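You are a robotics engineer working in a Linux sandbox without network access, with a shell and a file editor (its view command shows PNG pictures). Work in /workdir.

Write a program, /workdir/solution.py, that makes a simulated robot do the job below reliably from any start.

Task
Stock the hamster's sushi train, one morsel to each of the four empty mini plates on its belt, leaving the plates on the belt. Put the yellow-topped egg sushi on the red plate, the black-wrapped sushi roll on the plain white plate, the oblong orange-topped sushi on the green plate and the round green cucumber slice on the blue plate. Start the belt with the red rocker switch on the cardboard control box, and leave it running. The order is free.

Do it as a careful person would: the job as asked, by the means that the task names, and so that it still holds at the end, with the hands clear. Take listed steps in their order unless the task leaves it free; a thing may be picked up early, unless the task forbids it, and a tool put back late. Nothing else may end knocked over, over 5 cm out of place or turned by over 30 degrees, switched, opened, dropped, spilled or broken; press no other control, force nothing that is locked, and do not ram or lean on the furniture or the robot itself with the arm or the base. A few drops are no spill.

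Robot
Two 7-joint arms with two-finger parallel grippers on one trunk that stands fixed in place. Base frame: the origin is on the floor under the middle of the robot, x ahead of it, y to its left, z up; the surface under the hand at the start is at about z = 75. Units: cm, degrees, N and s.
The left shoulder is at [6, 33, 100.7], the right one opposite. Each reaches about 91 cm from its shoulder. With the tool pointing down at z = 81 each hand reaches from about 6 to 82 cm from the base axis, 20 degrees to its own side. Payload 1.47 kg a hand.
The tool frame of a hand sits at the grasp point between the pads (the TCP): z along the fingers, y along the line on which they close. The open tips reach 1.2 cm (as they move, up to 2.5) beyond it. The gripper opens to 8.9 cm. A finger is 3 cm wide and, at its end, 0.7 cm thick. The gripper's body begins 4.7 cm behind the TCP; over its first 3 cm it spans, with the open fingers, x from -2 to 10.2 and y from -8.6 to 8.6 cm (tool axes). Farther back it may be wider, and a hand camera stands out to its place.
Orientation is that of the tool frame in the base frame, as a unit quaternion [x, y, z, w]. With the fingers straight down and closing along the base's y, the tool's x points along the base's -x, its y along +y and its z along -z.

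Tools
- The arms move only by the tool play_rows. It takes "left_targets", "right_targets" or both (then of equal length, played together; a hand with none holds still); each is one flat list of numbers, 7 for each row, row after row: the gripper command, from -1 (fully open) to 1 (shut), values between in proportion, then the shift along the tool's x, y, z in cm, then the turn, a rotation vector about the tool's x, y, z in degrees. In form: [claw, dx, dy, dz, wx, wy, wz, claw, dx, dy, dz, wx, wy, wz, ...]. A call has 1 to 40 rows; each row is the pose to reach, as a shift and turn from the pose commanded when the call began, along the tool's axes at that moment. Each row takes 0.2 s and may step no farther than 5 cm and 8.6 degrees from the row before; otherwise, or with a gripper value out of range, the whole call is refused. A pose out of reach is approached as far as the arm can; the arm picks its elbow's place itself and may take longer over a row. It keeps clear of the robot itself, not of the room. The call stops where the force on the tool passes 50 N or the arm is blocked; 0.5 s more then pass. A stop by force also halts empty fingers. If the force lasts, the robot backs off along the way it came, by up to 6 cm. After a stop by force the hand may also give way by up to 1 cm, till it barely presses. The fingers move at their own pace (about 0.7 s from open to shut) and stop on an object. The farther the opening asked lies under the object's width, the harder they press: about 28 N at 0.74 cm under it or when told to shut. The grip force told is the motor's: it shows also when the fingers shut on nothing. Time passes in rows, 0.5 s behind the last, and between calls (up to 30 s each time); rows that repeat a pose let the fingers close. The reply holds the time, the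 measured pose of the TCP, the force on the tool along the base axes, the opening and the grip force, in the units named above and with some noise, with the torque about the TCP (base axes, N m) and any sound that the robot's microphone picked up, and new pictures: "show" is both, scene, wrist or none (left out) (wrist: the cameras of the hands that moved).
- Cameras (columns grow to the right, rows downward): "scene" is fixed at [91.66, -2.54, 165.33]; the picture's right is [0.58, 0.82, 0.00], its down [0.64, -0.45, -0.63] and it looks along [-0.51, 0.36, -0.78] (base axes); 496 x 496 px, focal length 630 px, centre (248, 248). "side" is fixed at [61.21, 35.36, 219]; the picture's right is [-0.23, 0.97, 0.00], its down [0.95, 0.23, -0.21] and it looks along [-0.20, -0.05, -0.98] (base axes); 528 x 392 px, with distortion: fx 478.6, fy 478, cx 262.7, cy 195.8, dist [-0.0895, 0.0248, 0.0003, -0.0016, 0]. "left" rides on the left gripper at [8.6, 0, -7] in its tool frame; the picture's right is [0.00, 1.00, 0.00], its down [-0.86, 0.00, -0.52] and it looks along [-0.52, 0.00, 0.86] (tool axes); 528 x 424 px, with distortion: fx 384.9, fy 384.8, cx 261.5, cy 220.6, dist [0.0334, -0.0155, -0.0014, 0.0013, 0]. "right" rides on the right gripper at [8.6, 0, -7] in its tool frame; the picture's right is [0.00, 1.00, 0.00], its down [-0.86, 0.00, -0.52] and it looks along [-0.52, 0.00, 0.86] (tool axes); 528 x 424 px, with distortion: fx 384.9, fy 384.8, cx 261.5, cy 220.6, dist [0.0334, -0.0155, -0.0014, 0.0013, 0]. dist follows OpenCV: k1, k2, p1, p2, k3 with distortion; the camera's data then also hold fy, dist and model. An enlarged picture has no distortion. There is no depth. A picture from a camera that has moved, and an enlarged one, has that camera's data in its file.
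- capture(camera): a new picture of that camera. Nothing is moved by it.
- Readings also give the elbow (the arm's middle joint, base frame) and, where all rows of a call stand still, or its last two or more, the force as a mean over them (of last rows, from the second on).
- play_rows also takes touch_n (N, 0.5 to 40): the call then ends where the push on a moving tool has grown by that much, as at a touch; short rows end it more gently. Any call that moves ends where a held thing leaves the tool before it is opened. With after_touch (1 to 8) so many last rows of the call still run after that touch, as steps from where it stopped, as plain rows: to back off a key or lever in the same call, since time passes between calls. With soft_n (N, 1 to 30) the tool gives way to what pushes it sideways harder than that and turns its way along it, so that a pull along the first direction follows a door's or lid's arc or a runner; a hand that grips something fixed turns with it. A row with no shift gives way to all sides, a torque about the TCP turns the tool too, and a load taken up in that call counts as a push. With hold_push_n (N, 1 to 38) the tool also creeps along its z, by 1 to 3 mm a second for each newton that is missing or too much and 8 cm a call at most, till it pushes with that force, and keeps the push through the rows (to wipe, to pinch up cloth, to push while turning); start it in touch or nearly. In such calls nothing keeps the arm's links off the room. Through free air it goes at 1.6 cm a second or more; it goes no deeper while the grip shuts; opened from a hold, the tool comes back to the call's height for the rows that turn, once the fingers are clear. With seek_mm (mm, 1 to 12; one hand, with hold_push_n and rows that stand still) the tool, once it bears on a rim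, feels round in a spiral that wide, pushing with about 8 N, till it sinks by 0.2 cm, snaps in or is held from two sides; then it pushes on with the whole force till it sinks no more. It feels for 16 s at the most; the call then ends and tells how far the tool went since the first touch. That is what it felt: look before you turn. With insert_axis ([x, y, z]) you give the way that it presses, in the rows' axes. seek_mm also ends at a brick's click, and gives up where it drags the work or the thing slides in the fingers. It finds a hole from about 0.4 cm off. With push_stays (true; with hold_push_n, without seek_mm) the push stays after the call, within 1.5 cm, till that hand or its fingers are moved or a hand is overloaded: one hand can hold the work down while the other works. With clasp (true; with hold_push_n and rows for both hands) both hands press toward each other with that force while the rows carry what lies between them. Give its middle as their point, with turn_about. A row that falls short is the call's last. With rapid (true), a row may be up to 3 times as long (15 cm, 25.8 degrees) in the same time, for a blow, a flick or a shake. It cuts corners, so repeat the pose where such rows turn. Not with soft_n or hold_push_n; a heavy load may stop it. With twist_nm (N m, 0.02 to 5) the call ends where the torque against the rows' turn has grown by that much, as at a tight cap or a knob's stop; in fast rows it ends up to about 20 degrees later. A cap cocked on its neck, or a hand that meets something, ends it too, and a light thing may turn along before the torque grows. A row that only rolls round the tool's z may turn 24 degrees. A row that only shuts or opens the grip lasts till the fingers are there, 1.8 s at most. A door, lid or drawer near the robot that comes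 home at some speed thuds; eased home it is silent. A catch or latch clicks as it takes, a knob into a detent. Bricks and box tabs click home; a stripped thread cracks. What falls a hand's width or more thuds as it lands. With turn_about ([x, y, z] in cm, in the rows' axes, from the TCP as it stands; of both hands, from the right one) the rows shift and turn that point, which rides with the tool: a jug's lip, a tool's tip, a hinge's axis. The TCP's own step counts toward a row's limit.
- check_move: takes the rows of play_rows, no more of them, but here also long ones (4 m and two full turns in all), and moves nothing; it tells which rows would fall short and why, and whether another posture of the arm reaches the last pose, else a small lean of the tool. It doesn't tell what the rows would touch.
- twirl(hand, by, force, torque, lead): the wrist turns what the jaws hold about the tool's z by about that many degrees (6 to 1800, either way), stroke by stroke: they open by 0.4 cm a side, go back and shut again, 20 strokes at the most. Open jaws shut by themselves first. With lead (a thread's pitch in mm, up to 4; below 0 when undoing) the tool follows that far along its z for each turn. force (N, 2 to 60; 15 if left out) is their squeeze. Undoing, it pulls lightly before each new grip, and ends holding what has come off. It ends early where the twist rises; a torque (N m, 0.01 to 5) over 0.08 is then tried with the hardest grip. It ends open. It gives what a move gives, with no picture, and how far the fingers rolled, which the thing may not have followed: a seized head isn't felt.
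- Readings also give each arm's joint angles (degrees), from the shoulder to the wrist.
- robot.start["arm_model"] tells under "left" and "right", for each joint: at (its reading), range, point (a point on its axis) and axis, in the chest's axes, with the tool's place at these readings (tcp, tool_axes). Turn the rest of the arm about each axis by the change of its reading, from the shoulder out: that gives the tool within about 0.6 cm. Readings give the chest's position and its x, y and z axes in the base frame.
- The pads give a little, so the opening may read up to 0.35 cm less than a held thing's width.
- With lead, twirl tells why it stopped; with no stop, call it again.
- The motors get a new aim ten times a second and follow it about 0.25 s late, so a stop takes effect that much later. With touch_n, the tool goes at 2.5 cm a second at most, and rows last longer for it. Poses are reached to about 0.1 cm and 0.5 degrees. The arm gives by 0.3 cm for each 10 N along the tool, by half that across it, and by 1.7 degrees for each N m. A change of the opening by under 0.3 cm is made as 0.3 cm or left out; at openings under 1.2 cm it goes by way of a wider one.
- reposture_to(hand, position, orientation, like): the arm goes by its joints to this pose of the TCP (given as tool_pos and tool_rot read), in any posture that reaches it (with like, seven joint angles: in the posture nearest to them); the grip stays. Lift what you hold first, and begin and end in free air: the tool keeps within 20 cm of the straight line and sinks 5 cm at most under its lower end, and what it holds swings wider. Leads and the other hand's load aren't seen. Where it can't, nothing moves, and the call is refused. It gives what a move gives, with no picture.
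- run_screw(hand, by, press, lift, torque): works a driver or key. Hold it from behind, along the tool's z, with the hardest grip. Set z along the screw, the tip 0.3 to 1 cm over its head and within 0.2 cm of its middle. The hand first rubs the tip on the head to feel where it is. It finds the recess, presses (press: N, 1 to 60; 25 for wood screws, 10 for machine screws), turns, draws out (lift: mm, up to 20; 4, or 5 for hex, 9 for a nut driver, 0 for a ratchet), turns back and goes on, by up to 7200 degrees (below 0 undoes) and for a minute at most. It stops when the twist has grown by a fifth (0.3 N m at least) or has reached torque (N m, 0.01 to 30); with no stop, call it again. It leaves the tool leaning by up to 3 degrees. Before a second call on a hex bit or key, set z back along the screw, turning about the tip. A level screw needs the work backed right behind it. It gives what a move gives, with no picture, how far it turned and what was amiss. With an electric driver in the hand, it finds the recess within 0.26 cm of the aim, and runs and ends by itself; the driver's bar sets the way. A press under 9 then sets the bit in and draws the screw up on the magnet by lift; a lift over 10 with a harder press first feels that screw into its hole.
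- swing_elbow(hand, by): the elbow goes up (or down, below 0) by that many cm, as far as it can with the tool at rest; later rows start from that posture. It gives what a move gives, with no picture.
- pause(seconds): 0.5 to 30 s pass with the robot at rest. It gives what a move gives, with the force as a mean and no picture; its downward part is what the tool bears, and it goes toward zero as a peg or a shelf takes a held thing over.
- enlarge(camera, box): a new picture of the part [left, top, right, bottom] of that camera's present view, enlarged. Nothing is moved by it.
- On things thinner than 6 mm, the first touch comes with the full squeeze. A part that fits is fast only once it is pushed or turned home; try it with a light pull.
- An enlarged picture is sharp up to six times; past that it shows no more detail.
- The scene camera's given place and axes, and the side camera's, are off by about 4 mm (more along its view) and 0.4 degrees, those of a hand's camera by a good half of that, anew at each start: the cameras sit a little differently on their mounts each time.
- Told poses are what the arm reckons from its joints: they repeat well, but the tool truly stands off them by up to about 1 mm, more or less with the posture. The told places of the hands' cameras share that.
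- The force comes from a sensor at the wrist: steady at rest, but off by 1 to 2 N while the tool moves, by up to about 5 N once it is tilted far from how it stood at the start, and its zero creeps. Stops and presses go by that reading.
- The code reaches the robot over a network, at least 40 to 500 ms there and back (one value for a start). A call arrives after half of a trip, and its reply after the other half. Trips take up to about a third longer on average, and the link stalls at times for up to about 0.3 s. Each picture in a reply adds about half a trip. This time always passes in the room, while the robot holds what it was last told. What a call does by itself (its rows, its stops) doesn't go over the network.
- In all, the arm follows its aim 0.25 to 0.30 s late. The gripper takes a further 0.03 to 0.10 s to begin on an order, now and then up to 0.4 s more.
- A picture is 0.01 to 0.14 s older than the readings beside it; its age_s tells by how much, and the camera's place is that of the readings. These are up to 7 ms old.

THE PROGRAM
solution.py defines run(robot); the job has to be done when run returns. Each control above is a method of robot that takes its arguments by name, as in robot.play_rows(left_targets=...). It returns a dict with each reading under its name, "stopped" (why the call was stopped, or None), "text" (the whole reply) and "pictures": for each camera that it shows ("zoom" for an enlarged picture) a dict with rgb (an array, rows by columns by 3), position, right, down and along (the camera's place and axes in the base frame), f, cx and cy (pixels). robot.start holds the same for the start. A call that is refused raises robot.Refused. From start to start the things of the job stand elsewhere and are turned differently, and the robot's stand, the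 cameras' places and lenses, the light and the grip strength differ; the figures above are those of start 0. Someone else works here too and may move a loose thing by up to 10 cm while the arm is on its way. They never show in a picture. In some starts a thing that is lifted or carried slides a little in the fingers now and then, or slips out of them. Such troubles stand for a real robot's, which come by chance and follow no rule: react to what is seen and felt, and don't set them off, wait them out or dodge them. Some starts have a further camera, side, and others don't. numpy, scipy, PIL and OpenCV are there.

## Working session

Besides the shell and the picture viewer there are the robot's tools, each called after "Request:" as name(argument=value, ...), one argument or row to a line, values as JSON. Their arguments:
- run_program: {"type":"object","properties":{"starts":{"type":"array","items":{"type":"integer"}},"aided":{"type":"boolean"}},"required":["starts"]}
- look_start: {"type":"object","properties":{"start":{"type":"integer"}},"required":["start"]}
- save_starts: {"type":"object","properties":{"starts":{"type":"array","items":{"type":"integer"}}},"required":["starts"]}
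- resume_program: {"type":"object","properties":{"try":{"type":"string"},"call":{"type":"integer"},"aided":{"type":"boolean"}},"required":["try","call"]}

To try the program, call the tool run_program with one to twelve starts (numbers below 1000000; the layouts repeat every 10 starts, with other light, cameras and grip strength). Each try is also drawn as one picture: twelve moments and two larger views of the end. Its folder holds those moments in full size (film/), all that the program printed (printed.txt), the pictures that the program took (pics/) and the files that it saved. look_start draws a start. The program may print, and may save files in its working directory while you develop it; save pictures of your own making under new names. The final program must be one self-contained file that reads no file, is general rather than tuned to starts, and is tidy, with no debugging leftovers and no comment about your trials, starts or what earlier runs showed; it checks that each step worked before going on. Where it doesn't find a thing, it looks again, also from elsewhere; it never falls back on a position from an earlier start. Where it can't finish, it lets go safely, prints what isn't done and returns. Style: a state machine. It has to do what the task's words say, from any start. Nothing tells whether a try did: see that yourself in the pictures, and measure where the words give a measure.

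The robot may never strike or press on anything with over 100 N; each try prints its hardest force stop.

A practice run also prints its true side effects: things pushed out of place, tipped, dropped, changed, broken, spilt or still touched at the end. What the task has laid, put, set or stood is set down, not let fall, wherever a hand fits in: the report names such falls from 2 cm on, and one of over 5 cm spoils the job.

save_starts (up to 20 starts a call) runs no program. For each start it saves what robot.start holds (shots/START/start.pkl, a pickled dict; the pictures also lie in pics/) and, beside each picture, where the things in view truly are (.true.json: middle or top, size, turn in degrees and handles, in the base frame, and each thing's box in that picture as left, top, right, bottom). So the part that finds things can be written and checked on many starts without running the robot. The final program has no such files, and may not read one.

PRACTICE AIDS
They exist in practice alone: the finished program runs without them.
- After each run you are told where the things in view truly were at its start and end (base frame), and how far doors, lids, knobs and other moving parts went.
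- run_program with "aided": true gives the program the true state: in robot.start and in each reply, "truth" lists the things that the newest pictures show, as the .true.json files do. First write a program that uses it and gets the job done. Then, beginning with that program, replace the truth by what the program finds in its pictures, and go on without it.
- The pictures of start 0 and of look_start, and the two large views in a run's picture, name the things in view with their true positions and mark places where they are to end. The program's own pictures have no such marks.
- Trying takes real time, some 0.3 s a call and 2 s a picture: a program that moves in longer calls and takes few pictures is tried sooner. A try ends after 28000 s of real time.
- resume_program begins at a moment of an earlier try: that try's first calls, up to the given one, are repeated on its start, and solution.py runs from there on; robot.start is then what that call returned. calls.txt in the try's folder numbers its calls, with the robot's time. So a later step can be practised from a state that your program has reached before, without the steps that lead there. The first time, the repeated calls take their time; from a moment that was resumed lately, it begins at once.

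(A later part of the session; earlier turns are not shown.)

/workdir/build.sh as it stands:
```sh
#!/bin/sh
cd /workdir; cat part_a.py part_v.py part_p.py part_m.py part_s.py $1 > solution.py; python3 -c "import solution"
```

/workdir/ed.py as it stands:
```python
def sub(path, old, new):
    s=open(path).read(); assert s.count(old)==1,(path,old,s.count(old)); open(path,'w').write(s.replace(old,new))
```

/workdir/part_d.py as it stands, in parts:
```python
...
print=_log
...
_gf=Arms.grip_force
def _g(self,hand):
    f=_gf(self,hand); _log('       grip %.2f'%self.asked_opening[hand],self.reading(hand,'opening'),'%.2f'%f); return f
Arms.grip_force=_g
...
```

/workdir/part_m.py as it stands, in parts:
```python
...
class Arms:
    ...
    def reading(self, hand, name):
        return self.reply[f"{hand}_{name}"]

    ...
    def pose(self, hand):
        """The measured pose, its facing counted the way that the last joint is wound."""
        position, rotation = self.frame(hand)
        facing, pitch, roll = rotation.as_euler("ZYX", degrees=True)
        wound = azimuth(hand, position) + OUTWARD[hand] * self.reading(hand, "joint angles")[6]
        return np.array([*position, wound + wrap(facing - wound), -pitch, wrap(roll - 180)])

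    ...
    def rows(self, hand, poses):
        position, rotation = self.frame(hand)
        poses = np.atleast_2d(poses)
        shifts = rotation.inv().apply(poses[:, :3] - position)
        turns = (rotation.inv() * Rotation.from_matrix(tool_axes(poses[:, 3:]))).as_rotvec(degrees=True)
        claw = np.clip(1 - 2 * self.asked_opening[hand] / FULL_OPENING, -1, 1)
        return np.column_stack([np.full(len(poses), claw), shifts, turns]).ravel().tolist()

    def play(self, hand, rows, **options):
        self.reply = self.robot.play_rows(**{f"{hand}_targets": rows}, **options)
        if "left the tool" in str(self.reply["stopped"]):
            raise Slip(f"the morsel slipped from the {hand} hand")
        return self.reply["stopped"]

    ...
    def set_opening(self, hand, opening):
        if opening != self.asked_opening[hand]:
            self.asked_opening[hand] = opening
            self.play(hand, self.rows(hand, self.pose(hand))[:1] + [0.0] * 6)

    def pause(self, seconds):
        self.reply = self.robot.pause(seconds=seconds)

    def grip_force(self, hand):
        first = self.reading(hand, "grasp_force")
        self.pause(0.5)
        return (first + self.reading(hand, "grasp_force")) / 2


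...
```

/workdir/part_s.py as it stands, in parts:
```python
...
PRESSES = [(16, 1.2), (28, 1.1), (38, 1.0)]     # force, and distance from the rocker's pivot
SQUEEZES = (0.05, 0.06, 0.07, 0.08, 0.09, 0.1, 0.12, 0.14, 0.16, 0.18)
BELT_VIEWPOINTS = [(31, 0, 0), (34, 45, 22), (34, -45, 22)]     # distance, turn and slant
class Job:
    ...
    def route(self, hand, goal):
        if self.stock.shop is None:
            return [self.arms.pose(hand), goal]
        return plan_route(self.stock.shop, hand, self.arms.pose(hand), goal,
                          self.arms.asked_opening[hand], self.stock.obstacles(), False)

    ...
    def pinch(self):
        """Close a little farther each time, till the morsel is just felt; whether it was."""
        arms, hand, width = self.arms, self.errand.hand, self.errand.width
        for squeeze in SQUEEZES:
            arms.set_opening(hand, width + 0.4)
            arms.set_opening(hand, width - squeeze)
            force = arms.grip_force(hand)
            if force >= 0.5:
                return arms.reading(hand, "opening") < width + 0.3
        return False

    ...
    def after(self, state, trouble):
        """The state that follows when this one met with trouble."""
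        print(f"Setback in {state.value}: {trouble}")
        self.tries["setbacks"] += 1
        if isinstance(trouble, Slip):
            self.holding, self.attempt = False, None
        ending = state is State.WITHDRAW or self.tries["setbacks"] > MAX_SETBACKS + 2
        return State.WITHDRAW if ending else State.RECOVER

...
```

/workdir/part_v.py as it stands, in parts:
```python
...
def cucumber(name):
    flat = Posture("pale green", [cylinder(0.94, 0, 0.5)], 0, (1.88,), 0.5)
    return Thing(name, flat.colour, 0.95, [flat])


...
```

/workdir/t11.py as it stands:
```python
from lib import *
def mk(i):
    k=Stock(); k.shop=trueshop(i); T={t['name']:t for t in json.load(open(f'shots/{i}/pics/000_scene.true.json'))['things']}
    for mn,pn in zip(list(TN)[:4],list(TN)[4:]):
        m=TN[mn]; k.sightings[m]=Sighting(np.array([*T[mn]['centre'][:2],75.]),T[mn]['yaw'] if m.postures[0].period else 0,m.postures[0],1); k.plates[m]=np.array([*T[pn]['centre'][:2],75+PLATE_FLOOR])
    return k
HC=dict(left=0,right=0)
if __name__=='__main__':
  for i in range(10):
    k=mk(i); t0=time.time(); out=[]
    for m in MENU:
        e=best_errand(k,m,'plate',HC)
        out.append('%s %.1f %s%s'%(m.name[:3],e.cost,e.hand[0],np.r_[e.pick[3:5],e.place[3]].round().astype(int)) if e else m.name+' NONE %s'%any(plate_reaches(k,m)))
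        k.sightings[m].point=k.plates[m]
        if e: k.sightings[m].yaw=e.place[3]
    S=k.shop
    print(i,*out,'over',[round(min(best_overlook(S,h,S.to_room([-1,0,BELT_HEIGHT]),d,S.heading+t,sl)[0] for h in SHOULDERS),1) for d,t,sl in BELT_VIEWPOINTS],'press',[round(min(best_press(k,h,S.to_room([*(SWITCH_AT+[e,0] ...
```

View /workdir/v/a.png

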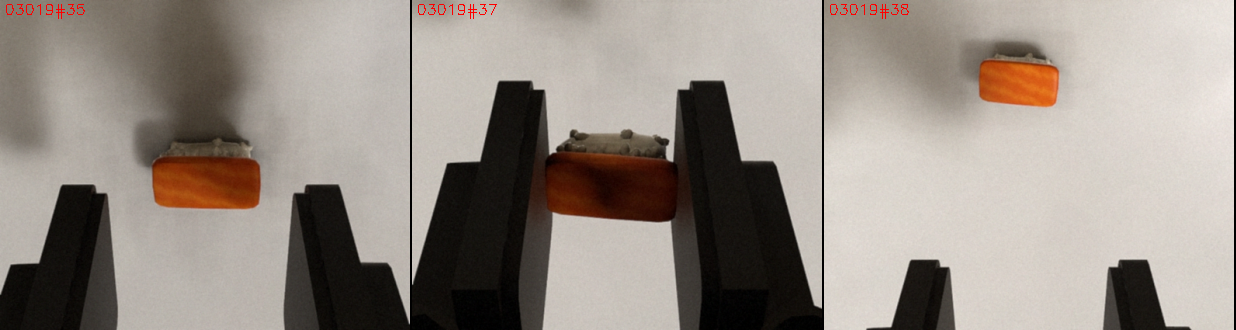

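```bash
cd /workdir && python3 - <<'EOF'
from ed import sub
sub('part_m.py','''            self.asked_opening[hand] = opening
            self.play(hand, self.rows(hand, self.pose(hand))[:1] + [0.0] * 6)
''','''            self.asked_opening[hand] = opening
            still = self.rows(hand, self.pose(hand))[:1] + [0.0] * 6
            try:
                self.play(hand, still)
            except Slip:        # the jaws only lost touch with a morsel that lies between them
                self.play(hand, still)
''')
sub('part_m.py','''    def grip_force(self, hand):
        first = self.reading(hand, "grasp_force")
        self.pause(0.5)
        return (first + self.reading(hand, "grasp_force")) / 2
''','''    def grip_force(self, hand, count=2):
        """The mean of this many readings."""
        forces = [self.reading(hand, "grasp_force")]
        while len(forces) < count:
            self.pause(0.5)
            forces.append(self.reading(hand, "grasp_force"))
        return np.mean(forces)
''')
sub('part_s.py','''        if isinstance(trouble, Slip):
            self.holding, self.attempt = False, None
''','''        if isinstance(trouble, Slip) and self.holding:
            self.holding, self.attempt = self.arms.grip_force(self.errand.hand, 8) > STILL_HELD, None
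''')
sub('part_s.py','''SQUEEZES = (0.05''','''JUST_HELD, STILL_HELD = 0.5, 0.25               # grip forces
SQUEEZES = (0.05''')
sub('part_s.py','''            force = arms.grip_force(hand)
            if force >= 0.5:
''','''            if arms.grip_force(hand) >= JUST_HELD:
''')
sub('part_d.py','''def _g(self,hand):
    f=_gf(self,hand);''','''def _g(self,hand,count=2):
    f=_gf(self,hand,count);''')
import glob,re,numpy as np
g=[];c=[]
for f in glob.glob('runs/0[123]*/log.txt'):
    t=open(f).read()
    g+=[float(x) for x in re.findall(r'grip [\d.]+ [\d.]+ ([\d.]+)',t)]; c+=[float(x) for x in re.findall(r'carry -> SET_DOWN [\d.]+ ([\d.]+)',t)]
b=[0,.05,.1,.15,.2,.25,.3,.4,.5,.7,1,1.5,2,3,5,30]
print('pinch',np.histogram(g,b)[0]); print('carry',np.histogram(c,b)[0], max(g))
import pickle
e=[]
for f in glob.glob('runs/029*/0[01]*_*.pkl'):
    s=pickle.load(open(f,'rb'))['state']; e+=[s[h+'_grasp_force'] for h in ('left','right') if s[h+'_opening']>2.5]
print('empty',len(e),np.mean(e),np.std(e),max(e))
EOF
grep -n "def set_opening" -A10 part_m.py
```

```text
pinch [13 21 28  7 10 12 21 37 65 95 79  5  0  1  3]
carry [ 3  0  7  0  3  0  2 14 46 65 71 14  1  0  3] 27.7
empty 365 0.06383561643835615 0.06243089630672541 0.2
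101:    def set_opening(self, hand, opening):
102-        if opening != self.asked_opening[hand]:
103-            self.asked_opening[hand] = opening
104-            still = self.rows(hand, self.pose(hand))[:1] + [0.0] * 6
105-            try:
106-                self.play(hand, still)
107-            except Slip:        # the jaws only lost touch with a morsel that lies between them
108-                self.play(hand, still)
109-
110-    def pause(self, seconds):
111-        self.reply = self.robot.pause(seconds=seconds)
```

```bash
cd /workdir && python3 - <<'EOF'
from ed import sub
sub('part_m.py','''    def set_opening(self, hand, opening):
        if opening != self.asked_opening[hand]:
            self.asked_opening[hand] = opening
            still = self.rows(hand, self.pose(hand))[:1] + [0.0] * 6
            try:
                self.play(hand, still)
            except Slip:        # the jaws only lost touch with a morsel that lies between them
                self.play(hand, still)
''','''    def set_opening(self, hand, opening):
        """Move the jaws alone. That they lose touch with a morsel meanwhile is no slip."""
        if opening == self.asked_opening[hand]:
            return
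        self.asked_opening[hand] = opening
        for _ in range(3):
            with contextlib.suppress(Slip):
                self.play(hand, self.rows(hand, self.pose(hand))[:1] + [0.0] * 6)
                break
''')
sub('part_s.py','0.5, 0.25               # grip forces','0.5, 0.15               # grip forces')
EOF
grep -E "grip [0-9.]+ [0-9.]+ ([3-9]|[1-9][0-9])\.[0-9]+" runs/0[123]*/log.txt; ./build.sh
awk 'length>110{print FILENAME":"FNR}' solution.py; grep -n -i -E "debug|trial|start [0-9]|_log|open\(|truth" solution.py
```

```text
runs/010_start20/log.txt:       grip 1.83 2.95 27.70
runs/010_start23/log.txt:       grip 1.83 1.8 5.40
runs/010_start23/log.txt:       grip 1.83 2.96 26.75
runs/014_start12/log.txt:       grip 1.83 1.8 4.50
644:        trial = Shop(np.zeros(2), heading)
645:        across = np.abs(belt_offset(trial.to_shop(around)) - BELT_RADIUS)
649:        scores *= 1 + ndimage.shift(red, -trial.to_room([*SWITCH_AT, 0])[:2] / grain, order=0)
650:        scores *= trial.to_shop(points)[..., 0] > -TABLE_FRONT
670:        def misfit(trial):
671:            seen = view.sample(image, Shop(trial[:2], *trial[2:]).to_room(lines))
```

```bash
cd /workdir && sed -i 's/\btrial\b/guess/g' part_v.py && python3 - <<'EOF'
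from ed import sub
sub('part_v.py','0, (1.88,), 0.5)','0, (1.9,), 0.5)')
EOF
./build.sh && python3 t11.py | cut -c1-125 | diff - /tmp/after2.txt; cat part_[a].py part_v.py part_p.py part_m.py part_s.py | cmp - solution.py && md5sum solution.py && cp solution.py old/final_candidate1.py && tail -12 solution.py
```

```text
6c6
< 5 cuc 3.6 l[70 25 30] sus 4.0 l[-90  20   0] ora 4.8 l[-66  20   0] egg 3.1 l[ -17  -25 -150] over [np.float64(0.2), np.float
---
> 5 cuc 3.5 l[70 25 30] sus 4.0 l[-90  20   0] ora 4.8 l[-66  20   0] egg 3.1 l[ -17  -25 -150] over [np.float64(0.2), np.float
02eadec1c38e5907ad7551115b1fd18b  solution.py
        else:
            print("All four plates are stocked and the belt runs.")


def run(robot):
    job, state = Job(robot), State.CLEAR_VIEW
    while state is not State.DONE:
        try:
            state = getattr(job, state.value)()
        except (Setback, robot.Refused) as trouble:
            state = job.after(state, trouble)
    job.report()
```

Request:
run_program(
  starts=[50,51,52,53,54,55,56,57,58,59],
)

```text
start 50: the program ran to its end; ended at 258 s after 180 calls; force stops 0; side effects: none; picture: runs/031_start50/film.png
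truly, at the start (base frame, cm): egg mini sushi middle [39.6, 50.0, 75.5], turned -78.0 degrees; red mini plate middle [64.7, 42.1, 80.8], turned -82.0 degrees; mini sushi roll middle [32.6, 47.1, 75.5], turned 54.0 degrees; white mini plate middle [64.8, 48.5, 80.8], turned -90.0 degrees; carrot mini sushi middle [46.4, 59.9, 75.5], turned -41.0 degrees; green mini plate middle [65.0, 53.0, 80.8], turned -90.0 degrees; cucumber slice middle [26.6, 5.0, 75.2], turned 130.0 degrees; blue mini plate middle [70.4, 37.1, 80.8], turned -167.0 degrees; belt switch middle [56.2, 21.8, 79.8], turned to -11.0 degrees (shut -11.0, open 11.0); direction lever middle [55.5, 11.0, 81.4], turned to -24.0 degrees (shut -24.0, open 24.0); lantern switch middle [56.2, 7.0, 79.8], turned to -11.0 degrees (shut -11.0, open 11.0); speed dial middle [56.2, 16.3, 80.2], turned to 0.0 degrees (shut -120.0, open 120.0); lap reset button middle [61.4, 8.4, 81.4], slid to -0.0 (shut 0.0, open 0.2); water dish middle [55.0, -2.0, 76.5], turned -90.0 degrees; cardboard mini stool middle [58.6, 55.4, 77.0], turned -88.0 degrees; lid middle [68.0, -16.0, 96.0], turned -90.0 degrees
truly, at the end (base frame, cm): egg mini sushi middle [70.8, 36.7, 81.4], turned 119.0 degrees; red mini plate middle [70.7, 36.8, 80.8], turned 16.0 degrees; mini sushi roll middle [65.4, 39.8, 81.3], turned 73.0 degrees; white mini plate middle [65.3, 39.8, 80.8], turned -63.0 degrees; carrot mini sushi middle [65.1, 44.2, 81.4], turned -180.0 degrees; green mini plate middle [65.0, 44.2, 80.8], turned -90.0 degrees; cucumber slice middle [75.1, 43.3, 81.1], turned 114.0 degrees; blue mini plate middle [75.0, 43.3, 80.8], turned -82.0 degrees; belt switch middle [56.2, 21.8, 79.8], turned to 11.0 degrees (shut -11.0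, open 11.0)
truly, parts that move: belt switch turns from -11 (shut) to 11 (open) degrees: -11 at the start, -11 to 11 on the way, 11 at the end; direction lever turns from -24 (shut) to 24 (open) degrees: -24 at the start, -24 to -24 on the way, -24 at the end; lantern switch turns from -11 (shut) to 11 (open) degrees: -11 at the start, -11 to -11 on the way, -11 at the end; speed dial turns from -120 (shut) to 120 (open) degrees: 0 at the start, 0 to 0 on the way, 0 at the end; lap reset button slides from 0 (shut) to 2 (open) mm: -0 at the start, -0 to -0 on the way, -0 at the end
All four plates are stocked and the belt runs.

start 51: the program ran to its end; ended at 225 s after 162 calls; force stops 0; side effects: none; picture: runs/031_start51/film.png
truly, at the start (base frame, cm): egg mini sushi middle [67.8, 38.0, 75.5], turned 134.0 degrees; red mini plate middle [70.9, 62.7, 80.8], turned -166.0 degrees; mini sushi roll middle [35.4, 41.5, 75.5], turned 166.0 degrees; white mini plate middle [68.1, 66.1, 80.8], turned -45.0 degrees; carrot mini sushi middle [46.9, 42.2, 75.5], turned 11.0 degrees; green mini plate middle [65.0, 69.3, 80.8], turned -45.0 degrees; cucumber slice middle [69.2, 18.9, 75.2], turned -3.0 degrees; blue mini plate middle [78.9, 60.8, 80.8], turned -45.0 degrees; belt switch middle [80.8, 41.0, 79.8], turned to -11.0 degrees (shut -11.0, open 11.0); cardboard mini stool middle [58.8, 66.5, 77.0], turned -43.0 degrees; dried chicken shred middle [62.3, 71.7, 80.9], turned 3.0 degrees; chequered mini plate middle [62.2, 71.7, 80.8], turned -25.0 degrees; white mini saucer middle [62.3, 65.9, 75.7], turned -45.0 degrees; broccoli floret middle [45.4, 80.1, 76.6], turned -53.0 degrees; cardboard mini crate middle [65.3,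 62.5, 76.3], turned -9.0 degrees; food tray middle [40.3, 81.6, 76.1], turned -45.0 degrees
truly, at the end (base frame, cm): egg mini sushi middle [81.3, 67.5, 81.4], turned 40.0 degrees; red mini plate middle [81.3, 67.6, 80.8], turned -6.0 degrees; mini sushi roll middle [81.0, 63.1, 81.3], turned -133.0 degrees; white mini plate middle [81.1, 63.1, 80.8], turned 67.0 degrees; carrot mini sushi middle [77.8, 60.2, 81.4], turned 92.0 degrees; green mini plate middle [77.8, 60.3, 80.8], turned 19.0 degrees; cucumber slice middle [74.7, 73.9, 81.1], turned -127.0 degrees; blue mini plate middle [74.8, 73.9, 80.8], turned 59.0 degrees; belt switch middle [80.9, 41.1, 79.8], turned to 11.0 degrees (shut -11.0, open 11.0); food tray middle [40.3, 81.6, 76.1], turned -45.0 degrees; broccoli floret middle [41.1, 85.0, 76.6], turned -44.0 degrees
truly, parts that move: belt switch turns from -11 (shut) to 11 (open) degrees: -11 at the start, -11 to 11 on the way, 11 at the end; direction lever turns from -24 (shut) to 24 (open) degrees: -24 at the start, -24 to -24 on the way, -24 at the end; speed dial turns from -120 (shut) to 120 (open) degrees: 0 at the start, 0 to 0 on the way, 0 at the end; lantern switch turns from -11 (shut) to 11 (open) degrees: -11 at the start, -11 to -11 on the way, -11 at the end; lap reset button slides from 0 (shut) to 2 (open) mm: -0 at the start, -0 to -0 on the way, -0 at the end
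All four plates are stocked and the belt runs.

start 52: the program ran to its end; ended at 238 s after 177 calls; force stops 0; side effects: none; picture: runs/031_start52/film.png
truly, at the start (base frame, cm): egg mini sushi middle [51.8, 14.4, 75.5], turned -123.0 degrees; red mini plate middle [74.7, 32.1, 80.8], turned -82.0 degrees; mini sushi roll middle [37.9, 35.0, 75.5], turned -83.0 degrees; white mini plate middle [74.8, 38.6, 80.8], turned -90.0 degrees; carrot mini sushi middle [35.6, 26.0, 75.5], turned 81.0 degrees; green mini plate middle [75.0, 43.0, 80.8], turned -90.0 degrees; cucumber slice middle [53.7, 8.1, 75.2], turned -126.0 degrees; blue mini plate middle [78.8, 27.2, 80.8], turned -90.0 degrees; belt switch middle [66.2, 11.8, 79.8], turned to -11.0 degrees (shut -11.0, open 11.0); direction lever middle [65.4, 1.1, 81.4], turned to -24.0 degrees (shut -24.0, open 24.0); lantern switch middle [66.2, -3.0, 79.8], turned to -11.0 degrees (shut -11.0, open 11.0); speed dial middle [66.2, 6.3, 80.2], turned to 0.0 degrees (shut -120.0, open 120.0); lap reset button middle [71.4, -1.6, 81.4], slid to -0.0 (shut 0.0, open 0.2); water dish middle [65.0, -12.0, 76.5], turned -90.0 degrees; cardboard mini stool middle [68.6, 45.4, 77.0], turned -88.0 degrees; sponge middle [65.0, -23.0, 76.6]
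truly, at the end (base frame, cm): egg mini sushi middle [84.4, 28.8, 81.4], turned -16.0 degrees; red mini plate middle [84.2, 28.9, 80.8], turned 60.0 degrees; mini sushi roll middle [78.3, 27.3, 81.3], turned 9.0 degrees; white mini plate middle [78.3, 27.2, 80.8], turned -19.0 degrees; carrot mini sushi middle [75.3, 30.4, 81.4], turned -159.0 degrees; green mini plate middle [75.3, 30.3, 80.8], turned -69.0 degrees; cucumber slice middle [85.2, 35.7, 81.1], turned -12.0 degrees; blue mini plate middle [85.1, 35.7, 80.8], turned 14.0 degrees; belt switch middle [66.2, 11.8, 79.8], turned to 11.0 degrees (shut -11.0, open 11.0)
truly, parts that move: belt switch turns from -11 (shut) to 11 (open) degrees: -11 at the start, -11 to 11 on the way, 11 at the end; direction lever turns from -24 (shut) to 24 (open) degrees: -24 at the start, -24 to -24 on the way, -24 at the end; lantern switch turns from -11 (shut) to 11 (open) degrees: -11 at the start, -11 to -11 on the way, -11 at the end; speed dial turns from -120 (shut) to 120 (open) degrees: 0 at the start, 0 to 0 on the way, 0 at the end; lap reset button slides from 0 (shut) to 2 (open) mm: -0 at the start, -0 to -0 on the way, -0 at the end
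All four plates are stocked and the belt runs.

start 53: the program ran to its end; ended at 314 s after 188 calls; force stops 0; side effects: none; picture: runs/031_start53/film.png
truly, at the start (base frame, cm): egg mini sushi middle [36.5, -7.8, 75.5], turned -140.0 degrees; red mini plate middle [75.0, -4.4, 80.8], turned 8.0 degrees; mini sushi roll middle [48.2, 13.6, 75.5], turned -73.0 degrees; white mini plate middle [74.8, -1.5, 80.8], turned -90.0 degrees; carrot mini sushi middle [36.0, 15.8, 75.5], turned -128.0 degrees; green mini plate middle [75.0, 3.0, 80.8], turned -90.0 degrees; cucumber slice middle [35.1, -15.3, 75.2], turned -147.0 degrees; blue mini plate middle [78.8, -12.8, 80.8], turned -90.0 degrees; belt switch middle [66.2, -28.2, 79.8], turned to -11.0 degrees (shut -11.0, open 11.0); speed dial middle [66.2, -33.7, 80.2], turned to 0.0 degrees (shut -120.0, open 120.0); direction lever middle [65.4, -39.0, 81.4], turned to -24.0 degrees (shut -24.0, open 24.0); food tray middle [66.2, 29.2, 76.1], turned -90.0 degrees; broccoli floret middle [68.7, 24.5, 76.6], turned -98.0 degrees; cardboard mini stool middle [68.6, 5.4, 77.0], turned -88.0 degrees; lantern switch middle [66.2, -43.0, 79.8], turned to -11.0 degrees (shut -11.0, open 11.0); broccoli floret middle [69.2, 31.0, 76.6], turned -89.0 degrees
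truly, at the end (base frame, cm): egg mini sushi middle [85.1, -3.9, 81.4], turned 168.0 degrees; red mini plate middle [85.0, -3.8, 80.8], turned -174.0 degrees; mini sushi roll middle [85.2, -6.9, 81.3], turned 70.0 degrees; white mini plate middle [85.2, -6.9, 80.8], turned 90.0 degrees; carrot mini sushi middle [84.1, -11.0, 81.4], turned -37.0 degrees; green mini plate middle [84.1, -10.9, 80.8], turned 53.0 degrees; cucumber slice middle [85.0, 6.5, 81.1], turned 66.0 degrees; blue mini plate middle [85.1, 6.6, 80.8], turned 14.0 degrees; belt switch middle [66.2, -28.2, 79.8], turned to 11.0 degrees (shut -11.0, open 11.0)
truly, parts that move: belt switch turns from -11 (shut) to 11 (open) degrees: -11 at the start, -11 to 11 on the way, 11 at the end; speed dial turns from -120 (shut) to 120 (open) degrees: 0 at the start, 0 to 0 on the way, 0 at the end; direction lever turns from -24 (shut) to 24 (open) degrees: -24 at the start, -24 to -24 on the way, -24 at the end; lantern switch turns from -11 (shut) to 11 (open) degrees: -11 at the start, -11 to -11 on the way, -11 at the end; lap reset button slides from 0 (shut) to 2 (open) mm: -0 at the start, -0 to -0 on the way, -0 at the end
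All four plates are stocked and the belt runs.

start 54: the program ran to its end; ended at 248 s after 170 calls; force stops 0; side effects: none; picture: runs/031_start54/film.png
truly, at the start (base frame, cm): egg mini sushi middle [24.0, 46.8, 75.5], turned 57.0 degrees; red mini plate middle [75.2, 47.2, 80.8], turned -104.0 degrees; mini sushi roll middle [25.1, 41.6, 75.5], turned -110.0 degrees; white mini plate middle [64.8, 48.5, 80.8], turned -90.0 degrees; carrot mini sushi middle [43.7, 26.8, 75.5], turned 74.0 degrees; green mini plate middle [65.0, 53.0, 80.8], turned -90.0 degrees; cucumber slice middle [46.3, 44.7, 75.2], turned 128.0 degrees; blue mini plate middle [68.8, 37.2, 80.8], turned -90.0 degrees; belt switch middle [56.2, 21.8, 79.8], turned to -11.0 degrees (shut -11.0, open 11.0); direction lever middle [55.5, 11.0, 81.4], turned to -24.0 degrees (shut -24.0, open 24.0); lantern switch middle [56.2, 7.0, 79.8], turned to -11.0 degrees (shut -11.0, open 11.0); lap reset button middle [61.4, 8.4, 81.4], slid to -0.0 (shut 0.0, open 0.2); speed dial middle [56.2, 16.3, 80.2], turned to 0.0 degrees (shut -120.0, open 120.0); water dish middle [55.0, -2.0, 76.5], turned -90.0 degrees; sponge middle [55.0, -13.0, 76.6]; lid middle [68.0, -16.0, 96.0], turned -90.0 degrees
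truly, at the end (base frame, cm): egg mini sushi middle [72.5, 62.7, 81.4], turned -130.0 degrees; red mini plate middle [72.4, 62.6, 80.8], turned -41.0 degrees; mini sushi roll middle [71.9, 37.3, 81.3], turned 131.0 degrees; white mini plate middle [71.8, 37.2, 80.8], turned 21.0 degrees; carrot mini sushi middle [67.6, 37.8, 81.4], turned 10.0 degrees; green mini plate middle [67.5, 37.7, 80.8], turned -29.0 degrees; cucumber slice middle [75.1, 49.0, 81.1], turned -89.0 degrees; blue mini plate middle [75.1, 49.1, 80.8], turned 14.0 degrees; belt switch middle [56.2, 21.8, 79.8], turned to 11.0 degrees (shut -11.0, open 11.0)
truly, parts that move: belt switch turns from -11 (shut) to 11 (open) degrees: -11 at the start, -11 to 11 on the way, 11 at the end; direction lever turns from -24 (shut) to 24 (open) degrees: -24 at the start, -24 to -24 on the way, -24 at the end; lantern switch turns from -11 (shut) to 11 (open) degrees: -11 at the start, -11 to -11 on the way, -11 at the end; lap reset button slides from 0 (shut) to 2 (open) mm: -0 at the start, -0 to -0 on the way, -0 at the end; speed dial turns from -120 (shut) to 120 (open) degrees: 0 at the start, 0 to 0 on the way, 0 at the end
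All four plates are stocked and the belt runs.

start 55: the program ran to its end; ended at 296 s after 178 calls; force stops 0; side effects: none; picture: runs/031_start55/film.png
truly, at the start (base frame, cm): egg mini sushi middle [43.7, 21.6, 75.5], turned -17.0 degrees; red mini plate middle [79.7, 37.1, 80.8], turned -82.0 degrees; mini sushi roll middle [41.8, 29.8, 75.5], turned 67.0 degrees; white mini plate middle [79.8, 43.5, 80.8], turned -90.0 degrees; carrot mini sushi middle [48.0, 39.6, 75.5], turned 114.0 degrees; green mini plate middle [80.0, 48.0, 80.8], turned -90.0 degrees; cucumber slice middle [54.0, 35.9, 75.2], turned -100.0 degrees; blue mini plate middle [83.8, 32.2, 80.8], turned -90.0 degrees; belt switch middle [71.2, 16.8, 79.8], turned to -11.0 degrees (shut -11.0, open 11.0); direction lever middle [70.4, 6.0, 81.4], turned to -24.0 degrees (shut -24.0, open 24.0); lantern switch middle [71.2, 2.0, 79.8], turned to -11.0 degrees (shut -11.0, open 11.0); speed dial middle [71.2, 11.3, 80.2], turned to 0.0 degrees (shut -120.0, open 120.0); water dish middle [70.0, -7.0, 76.5], turned -90.0 degrees; lap reset button middle [76.4, 3.4, 81.4], slid to -0.0 (shut 0.0, open 0.2); sponge middle [70.0, -18.0, 76.6]; lid middle [83.0, -21.0, 96.0], turned -90.0 degrees
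truly, at the end (base frame, cm): egg mini sushi middle [90.3, 42.8, 81.4], turned 27.0 degrees; red mini plate middle [90.4, 42.8, 80.8], turned 98.0 degrees; mini sushi roll middle [90.2, 36.4, 81.3], turned -46.0 degrees; white mini plate middle [90.2, 36.4, 80.8], turned 83.0 degrees; carrot mini sushi middle [87.8, 32.8, 81.4], turned -56.0 degrees; green mini plate middle [87.7, 32.8, 80.8], turned 34.0 degrees; cucumber slice middle [90.1, 49.7, 81.1], turned 93.0 degrees; blue mini plate middle [90.1, 49.7, 80.8], turned 14.0 degrees; belt switch middle [71.2, 16.8, 79.8], turned to 11.0 degrees (shut -11.0, open 11.0)
truly, parts that move: belt switch turns from -11 (shut) to 11 (open) degrees: -11 at the start, -11 to 11 on the way, 11 at the end; direction lever turns from -24 (shut) to 24 (open) degrees: -24 at the start, -24 to -24 on the way, -24 at the end; lantern switch turns from -11 (shut) to 11 (open) degrees: -11 at the start, -11 to -11 on the way, -11 at the end; speed dial turns from -120 (shut) to 120 (open) degrees: 0 at the start, 0 to 0 on the way, 0 at the end; lap reset button slides from 0 (shut) to 2 (open) mm: -0 at the start, -0 to -0 on the way, -0 at the end
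Setback in clear_view: the left arm did not arrive: it fell short
All four plates are stocked and the belt runs.

start 56: the program ran to its end; ended at 279 s after 194 calls; force stops 0; side effects: none; picture: runs/031_start56/film.png
truly, at the start (base frame, cm): egg mini sushi middle [36.3, -2.4, 75.5], turned -85.0 degrees; red mini plate middle [69.7, -2.9, 80.8], turned -82.0 degrees; mini sushi roll middle [35.4, -16.9, 75.5], turned 173.0 degrees; white mini plate middle [69.8, 3.5, 80.8], turned -90.0 degrees; carrot mini sushi middle [46.9, -2.5, 75.5], turned -5.0 degrees; green mini plate middle [70.0, 8.0, 80.8], turned -90.0 degrees; cucumber slice middle [51.9, -37.5, 75.2], turned -21.0 degrees; blue mini plate middle [73.8, -7.8, 80.8], turned -90.0 degrees; belt switch middle [61.2, -23.2, 79.8], turned to -11.0 degrees (shut -11.0, open 11.0); cardboard mini stool middle [63.6, 10.4, 77.0], turned -88.0 degrees; dried chicken shred middle [69.7, 11.6, 80.9], turned -42.0 degrees; chequered mini plate middle [69.7, 11.6, 80.8], turned -70.0 degrees; white mini saucer middle [65.6, 7.5, 75.7], turned -90.0 degrees; direction lever middle [60.4, -34.0, 81.4], turned to -24.0 degrees (shut -24.0, open 24.0); cardboard mini crate middle [65.4, 3.0, 76.3], turned -54.0 degrees; speed dial middle [61.2, -28.7, 80.2], turned to 0.0 degrees (shut -120.0, open 120.0)
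truly, at the end (base frame, cm): egg mini sushi middle [80.2, -3.2, 81.4], turned 17.0 degrees; red mini plate middle [80.3, -3.2, 80.8], turned 94.0 degrees; mini sushi roll middle [76.4, -8.1, 81.3], turned 169.0 degrees; white mini plate middle [76.4, -8.0, 80.8], turned 17.0 degrees; carrot mini sushi middle [72.0, -7.2, 81.4], turned 27.0 degrees; green mini plate middle [72.1, -7.1, 80.8], turned -33.0 degrees; cucumber slice middle [80.2, 3.6, 81.1], turned -57.0 degrees; blue mini plate middle [80.1, 3.7, 80.8], turned 15.0 degrees; belt switch middle [61.2, -23.2, 79.8], turned to 11.0 degrees (shut -11.0, open 11.0)
truly, parts that move: belt switch turns from -11 (shut) to 11 (open) degrees: -11 at the start, -11 to 11 on the way, 11 at the end; direction lever turns from -24 (shut) to 24 (open) degrees: -24 at the start, -24 to -24 on the way, -24 at the end; speed dial turns from -120 (shut) to 120 (open) degrees: 0 at the start, 0 to 0 on the way, 0 at the end; lantern switch turns from -11 (shut) to 11 (open) degrees: -11 at the start, -11 to -11 on the way, -11 at the end; lap reset button slides from 0 (shut) to 2 (open) mm: -0 at the start, -0 to -0 on the way, -0 at the end
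All four plates are stocked and the belt runs.

start 57: the program ran to its end; ended at 250 s after 185 calls; force stops 0; side effects: none; picture: runs/031_start57/film.png
truly, at the start (base frame, cm): egg mini sushi middle [43.9, -2.8, 75.5], turned -63.0 degrees; red mini plate middle [69.7, 27.1, 80.8], turned -82.0 degrees; mini sushi roll middle [38.9, 15.0, 75.5], turned 53.0 degrees; white mini plate middle [69.8, 33.5, 80.8], turned -90.0 degrees; carrot mini sushi middle [44.5, 51.5, 75.5], turned -18.0 degrees; green mini plate middle [70.0, 38.0, 80.8], turned -90.0 degrees; cucumber slice middle [44.3, 23.8, 75.2], turned -67.0 degrees; blue mini plate middle [73.8, 22.2, 80.8], turned -90.0 degrees; belt switch middle [61.2, 6.8, 79.8], turned to -11.0 degrees (shut -11.0, open 11.0); direction lever middle [60.4, -4.0, 81.4], turned to -24.0 degrees (shut -24.0, open 24.0); speed dial middle [61.2, 1.3, 80.2], turned to 0.0 degrees (shut -120.0, open 120.0); lantern switch middle [61.2, -8.0, 79.8], turned to -11.0 degrees (shut -11.0, open 11.0); lap reset button middle [66.4, -6.6, 81.4], slid to -0.0 (shut 0.0, open 0.2); water dish middle [60.0, -17.0, 76.5], turned -90.0 degrees; cardboard mini stool middle [63.6, 40.4, 77.0], turned -88.0 degrees; dried chicken shred middle [69.7, 41.6, 80.9], turned -42.0 degrees
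truly, at the end (base frame, cm): egg mini sushi middle [73.0, 22.0, 81.4], turned 49.0 degrees; red mini plate middle [73.0, 22.1, 80.8], turned -14.0 degrees; mini sushi roll middle [69.7, 27.4, 81.3], turned 65.0 degrees; white mini plate middle [69.8, 27.4, 80.8], turned -88.0 degrees; carrot mini sushi middle [69.9, 31.8, 81.4], turned 29.0 degrees; green mini plate middle [70.0, 31.8, 80.8], turned -89.0 degrees; cucumber slice middle [79.3, 24.1, 81.1], turned -178.0 degrees; blue mini plate middle [79.2, 24.2, 80.8], turned -21.0 degrees; belt switch middle [61.2, 6.8, 79.8], turned to 11.0 degrees (shut -11.0, open 11.0)
truly, parts that move: belt switch turns from -11 (shut) to 11 (open) degrees: -11 at the start, -11 to 11 on the way, 11 at the end; direction lever turns from -24 (shut) to 24 (open) degrees: -24 at the start, -24 to -24 on the way, -24 at the end; speed dial turns from -120 (shut) to 120 (open) degrees: 0 at the start, 0 to 0 on the way, 0 at the end; lantern switch turns from -11 (shut) to 11 (open) degrees: -11 at the start, -11 to -11 on the way, -11 at the end; lap reset button slides from 0 (shut) to 2 (open) mm: -0 at the start, -0 to -0 on the way, -0 at the end
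All four plates are stocked and the belt runs.

start 58: the program ran to its end; ended at 210 s after 170 calls; force stops 1, the hardest at 50 N; side effects: none; picture: runs/031_start58/film.png
truly, at the start (base frame, cm): egg mini sushi middle [50.8, 49.4, 75.5], turned 82.0 degrees; red mini plate middle [66.7, 60.6, 80.8], turned -123.0 degrees; mini sushi roll middle [50.9, 44.3, 75.5], turned -130.0 degrees; white mini plate middle [61.0, 66.1, 80.8], turned -45.0 degrees; carrot mini sushi middle [30.8, 38.8, 75.5], turned -165.0 degrees; green mini plate middle [58.0, 69.3, 80.8], turned -45.0 degrees; cucumber slice middle [48.9, 23.2, 75.2], turned 161.0 degrees; blue mini plate middle [71.8, 60.8, 80.8], turned -45.0 degrees; belt switch middle [73.8, 41.0, 79.8], turned to -11.0 degrees (shut -11.0, open 11.0); cardboard mini stool middle [51.7, 66.5, 77.0], turned -43.0 degrees; dried chicken shred middle [55.2, 71.7, 80.9], turned 3.0 degrees; chequered mini plate middle [55.2, 71.7, 80.8], turned -25.0 degrees; cardboard mini crate middle [58.2, 62.5, 76.3], turned -9.0 degrees; white mini saucer middle [55.2, 65.9, 75.7], turned -45.0 degrees; mini cask ornament middle [61.4, 72.2, 81.5], turned -57.0 degrees; mini teapot ornament middle [59.2, 74.3, 81.8], turned -67.0 degrees
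truly, at the end (base frame, cm): egg mini sushi middle [67.4, 60.1, 81.4], turned 48.0 degrees; red mini plate middle [67.4, 60.2, 80.8], turned -114.0 degrees; mini sushi roll middle [61.4, 65.4, 81.3], turned -149.0 degrees; white mini plate middle [61.5, 65.5, 80.8], turned -44.0 degrees; carrot mini sushi middle [58.4, 68.6, 81.4], turned -130.0 degrees; green mini plate middle [58.5, 68.8, 80.8], turned -44.0 degrees; cucumber slice middle [72.6, 61.1, 81.1], turned -151.0 degrees; blue mini plate middle [72.5, 61.2, 80.8], turned -36.0 degrees; belt switch middle [73.8, 41.1, 79.8], turned to 11.0 degrees (shut -11.0, open 11.0); food pellet middle [18.0, 91.6, 76.8], turned -42.0 degrees; food tray middle [33.2, 81.6, 76.1], turned -45.0 degrees; broccoli floret middle [34.1, 85.0, 76.6], turned -44.0 degrees; broccoli floret middle [38.3, 80.1, 76.6], turned -53.0 degrees; food pellet middle [19.3, 96.1, 76.8], turned 11.0 degrees; apple piece middle [15.5, 98.8, 76.7], turned -39.0 degrees; wooden board middle [16.6, 98.6, 75.6], turned -43.0 degrees
truly, parts that move: belt switch turns from -11 (shut) to 11 (open) degrees: -11 at the start, -11 to 11 on the way, 11 at the end; speed dial turns from -120 (shut) to 120 (open) degrees: 0 at the start, 0 to 0 on the way, 0 at the end; direction lever turns from -24 (shut) to 24 (open) degrees: -24 at the start, -24 to -24 on the way, -24 at the end; lantern switch turns from -11 (shut) to 11 (open) degrees: -11 at the start, -11 to -11 on the way, -11 at the end
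All four plates are stocked and the belt runs.

start 59: the program ran to its end; ended at 227 s after 165 calls; force stops 0; side effects: none; picture: runs/031_start59/film.png
truly, at the start (base frame, cm): egg mini sushi middle [44.9, 40.8, 75.5], turned -93.0 degrees; red mini plate middle [70.0, 29.8, 80.8], turned 38.0 degrees; mini sushi roll middle [33.9, 40.5, 75.5], turned 175.0 degrees; white mini plate middle [69.8, 33.5, 80.8], turned -90.0 degrees; carrot mini sushi middle [45.3, 56.9, 75.5], turned 147.0 degrees; green mini plate middle [70.0, 38.0, 80.8], turned -90.0 degrees; cucumber slice middle [47.4, -8.2, 75.2], turned -125.0 degrees; blue mini plate middle [73.8, 22.2, 80.8], turned -90.0 degrees; belt switch middle [61.2, 6.8, 79.8], turned to -11.0 degrees (shut -11.0, open 11.0); direction lever middle [60.4, -4.0, 81.4], turned to -24.0 degrees (shut -24.0, open 24.0); speed dial middle [61.2, 1.3, 80.2], turned to 0.0 degrees (shut -120.0, open 120.0); lantern switch middle [61.2, -8.0, 79.8], turned to -11.0 degrees (shut -11.0, open 11.0); lap reset button middle [66.4, -6.6, 81.4], slid to -0.0 (shut 0.0, open 0.2); water dish middle [60.0, -17.0, 76.5], turned -90.0 degrees; cardboard mini stool middle [63.6, 40.4, 77.0], turned -88.0 degrees; broccoli floret middle [63.7, 59.5, 76.6], turned -98.0 degrees
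truly, at the end (base frame, cm): egg mini sushi middle [74.2, 22.1, 81.4], turned -69.0 degrees; red mini plate middle [74.3, 22.1, 80.8], turned 119.0 degrees; mini sushi roll middle [71.0, 23.7, 81.3], turned 175.0 degrees; white mini plate middle [71.0, 23.8, 80.8], turned -50.0 degrees; carrot mini sushi middle [69.9, 28.0, 81.4], turned -149.0 degrees; green mini plate middle [70.0, 28.0, 80.8], turned -89.0 degrees; cucumber slice middle [80.2, 27.8, 81.1], turned 79.0 degrees; blue mini plate middle [80.1, 27.8, 80.8], turned 14.0 degrees; belt switch middle [61.2, 6.8, 79.8], turned to 11.0 degrees (shut -11.0, open 11.0)
truly, parts that move: belt switch turns from -11 (shut) to 11 (open) degrees: -11 at the start, -11 to 11 on the way, 11 at the end; direction lever turns from -24 (shut) to 24 (open) degrees: -24 at the start, -24 to -24 on the way, -24 at the end; speed dial turns from -120 (shut) to 120 (open) degrees: 0 at the start, 0 to 0 on the way, 0 at the end; lantern switch turns from -11 (shut) to 11 (open) degrees: -11 at the start, -11 to -11 on the way, -11 at the end; lap reset button slides from 0 (shut) to 2 (open) mm: -0 at the start, -0 to -0 on the way, -0 at the end
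All four plates are stocked and the belt runs.
```

```bash
cd /workdir && md5sum solution.py old/final_candidate1.py && wc -l solution.py && ls -d runs/031* && ls runs/031_start58 && grep -n -i -E "stop|force" runs/031_start58/calls.txt | head -20; echo ---; tail -25 runs/031_start58/calls.txt | cut -c1-260; echo ---; for d in runs/031_start*; do echo "== $d"; cat $d/printed.txt | head -5; done
```

```text
02eadec1c38e5907ad7551115b1fd18b  solution.py
02eadec1c38e5907ad7551115b1fd18b  old/final_candidate1.py
1634 solution.py
runs/031_start50
runs/031_start51
runs/031_start52
runs/031_start53
runs/031_start54
runs/031_start55
runs/031_start56
runs/031_start57
runs/031_start58
runs/031_start59
calls.txt
film
film.png
pics
printed.txt
solution.py
---
146 168.7 s enlarge
147 169.0 s check_move
148 173.0 s play_rows
149 173.0 s enlarge
150 174.5 s play_rows
151 174.6 s check_move
152 179.8 s play_rows
153 182.0 s play_rows
154 182.0 s enlarge
155 183.6 s play_rows
156 185.3 s play_rows
157 188.8 s play_rows
158 190.6 s play_rows
159 191.9 s play_rows
160 193.3 s play_rows
161 193.3 s check_move
162 197.3 s play_rows
163 199.4 s reposture_to
164 201.6 s play_rows
165 201.6 s capture
166 203.8 s pause
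167 203.8 s capture
168 206.0 s pause
169 208.2 s play_rows
170 209.8 s reposture_to
---
== runs/031_start50
All four plates are stocked and the belt runs.
== runs/031_start51
All four plates are stocked and the belt runs.
== runs/031_start52
All four plates are stocked and the belt runs.
== runs/031_start53
All four plates are stocked and the belt runs.
== runs/031_start54
All four plates are stocked and the belt runs.
== runs/031_start55
Setback in clear_view: the left arm did not arrive: it fell short
All four plates are stocked and the belt runs.
== runs/031_start56
All four plates are stocked and the belt runs.
== runs/031_start57
All four plates are stocked and the belt runs.
== runs/031_start58
All four plates are stocked and the belt runs.
== runs/031_start59
All four plates are stocked and the belt runs.
```

View /workdir/runs/031_start58/film.png

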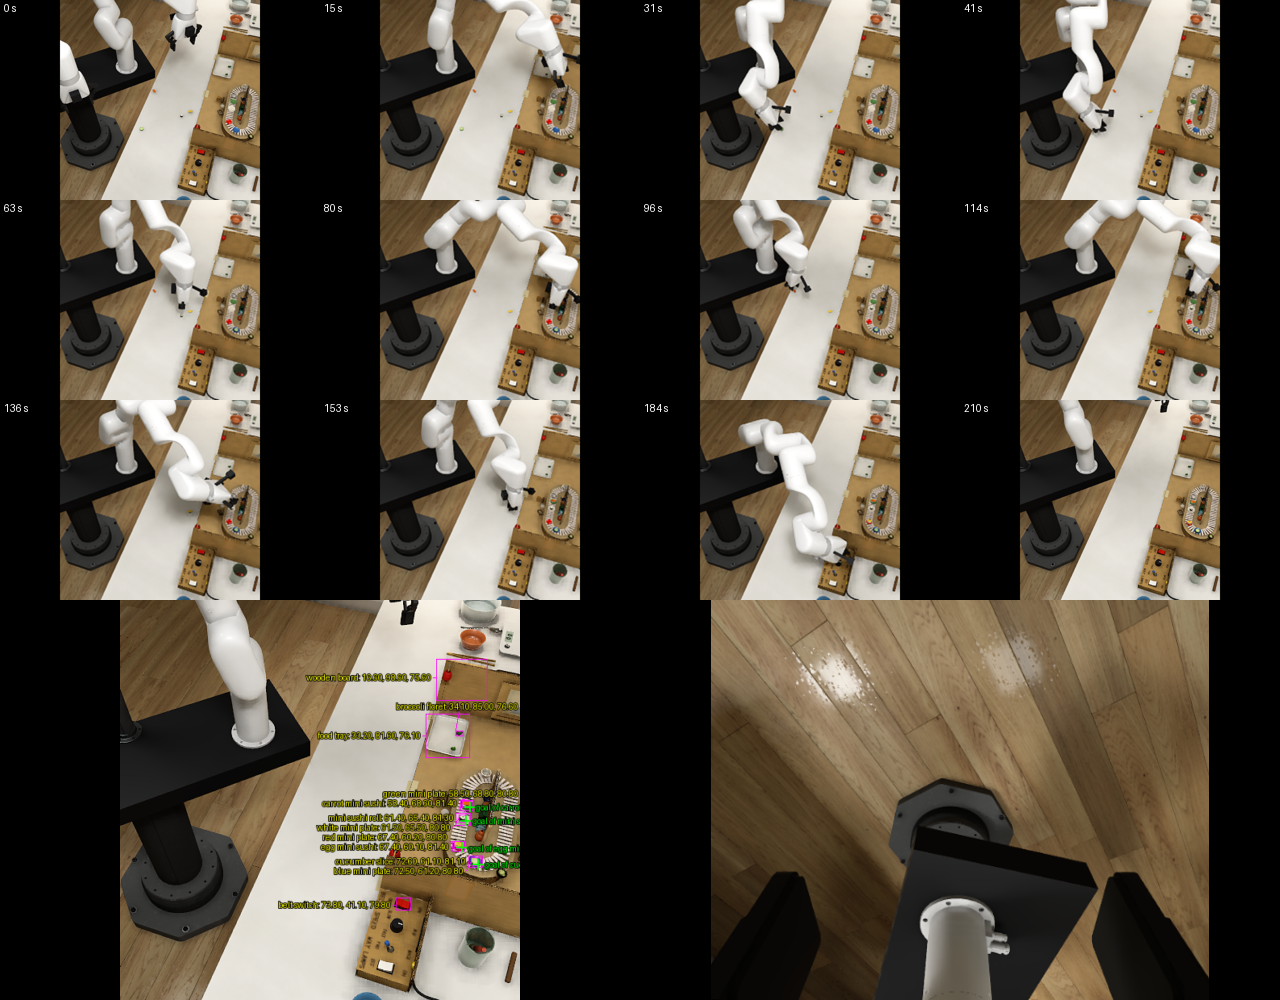

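```bash
cd /workdir && grep -n -E "open\(|pickle|truth|imwrite|\.save\(|np\.load|start [0-9]|trial|debug" solution.py | head; echo ---; python3 -c "import ast;ast.parse(open('solution.py').read());print('parses')"; for d in runs/031_start*; do cmp -s $d/solution.py solution.py && echo "$d same"; done
```

```text
---
parses
runs/031_start50 same
runs/031_start51 same
runs/031_start52 same
runs/031_start53 same
runs/031_start54 same
runs/031_start55 same
runs/031_start56 same
runs/031_start57 same
runs/031_start58 same
runs/031_start59 same
```

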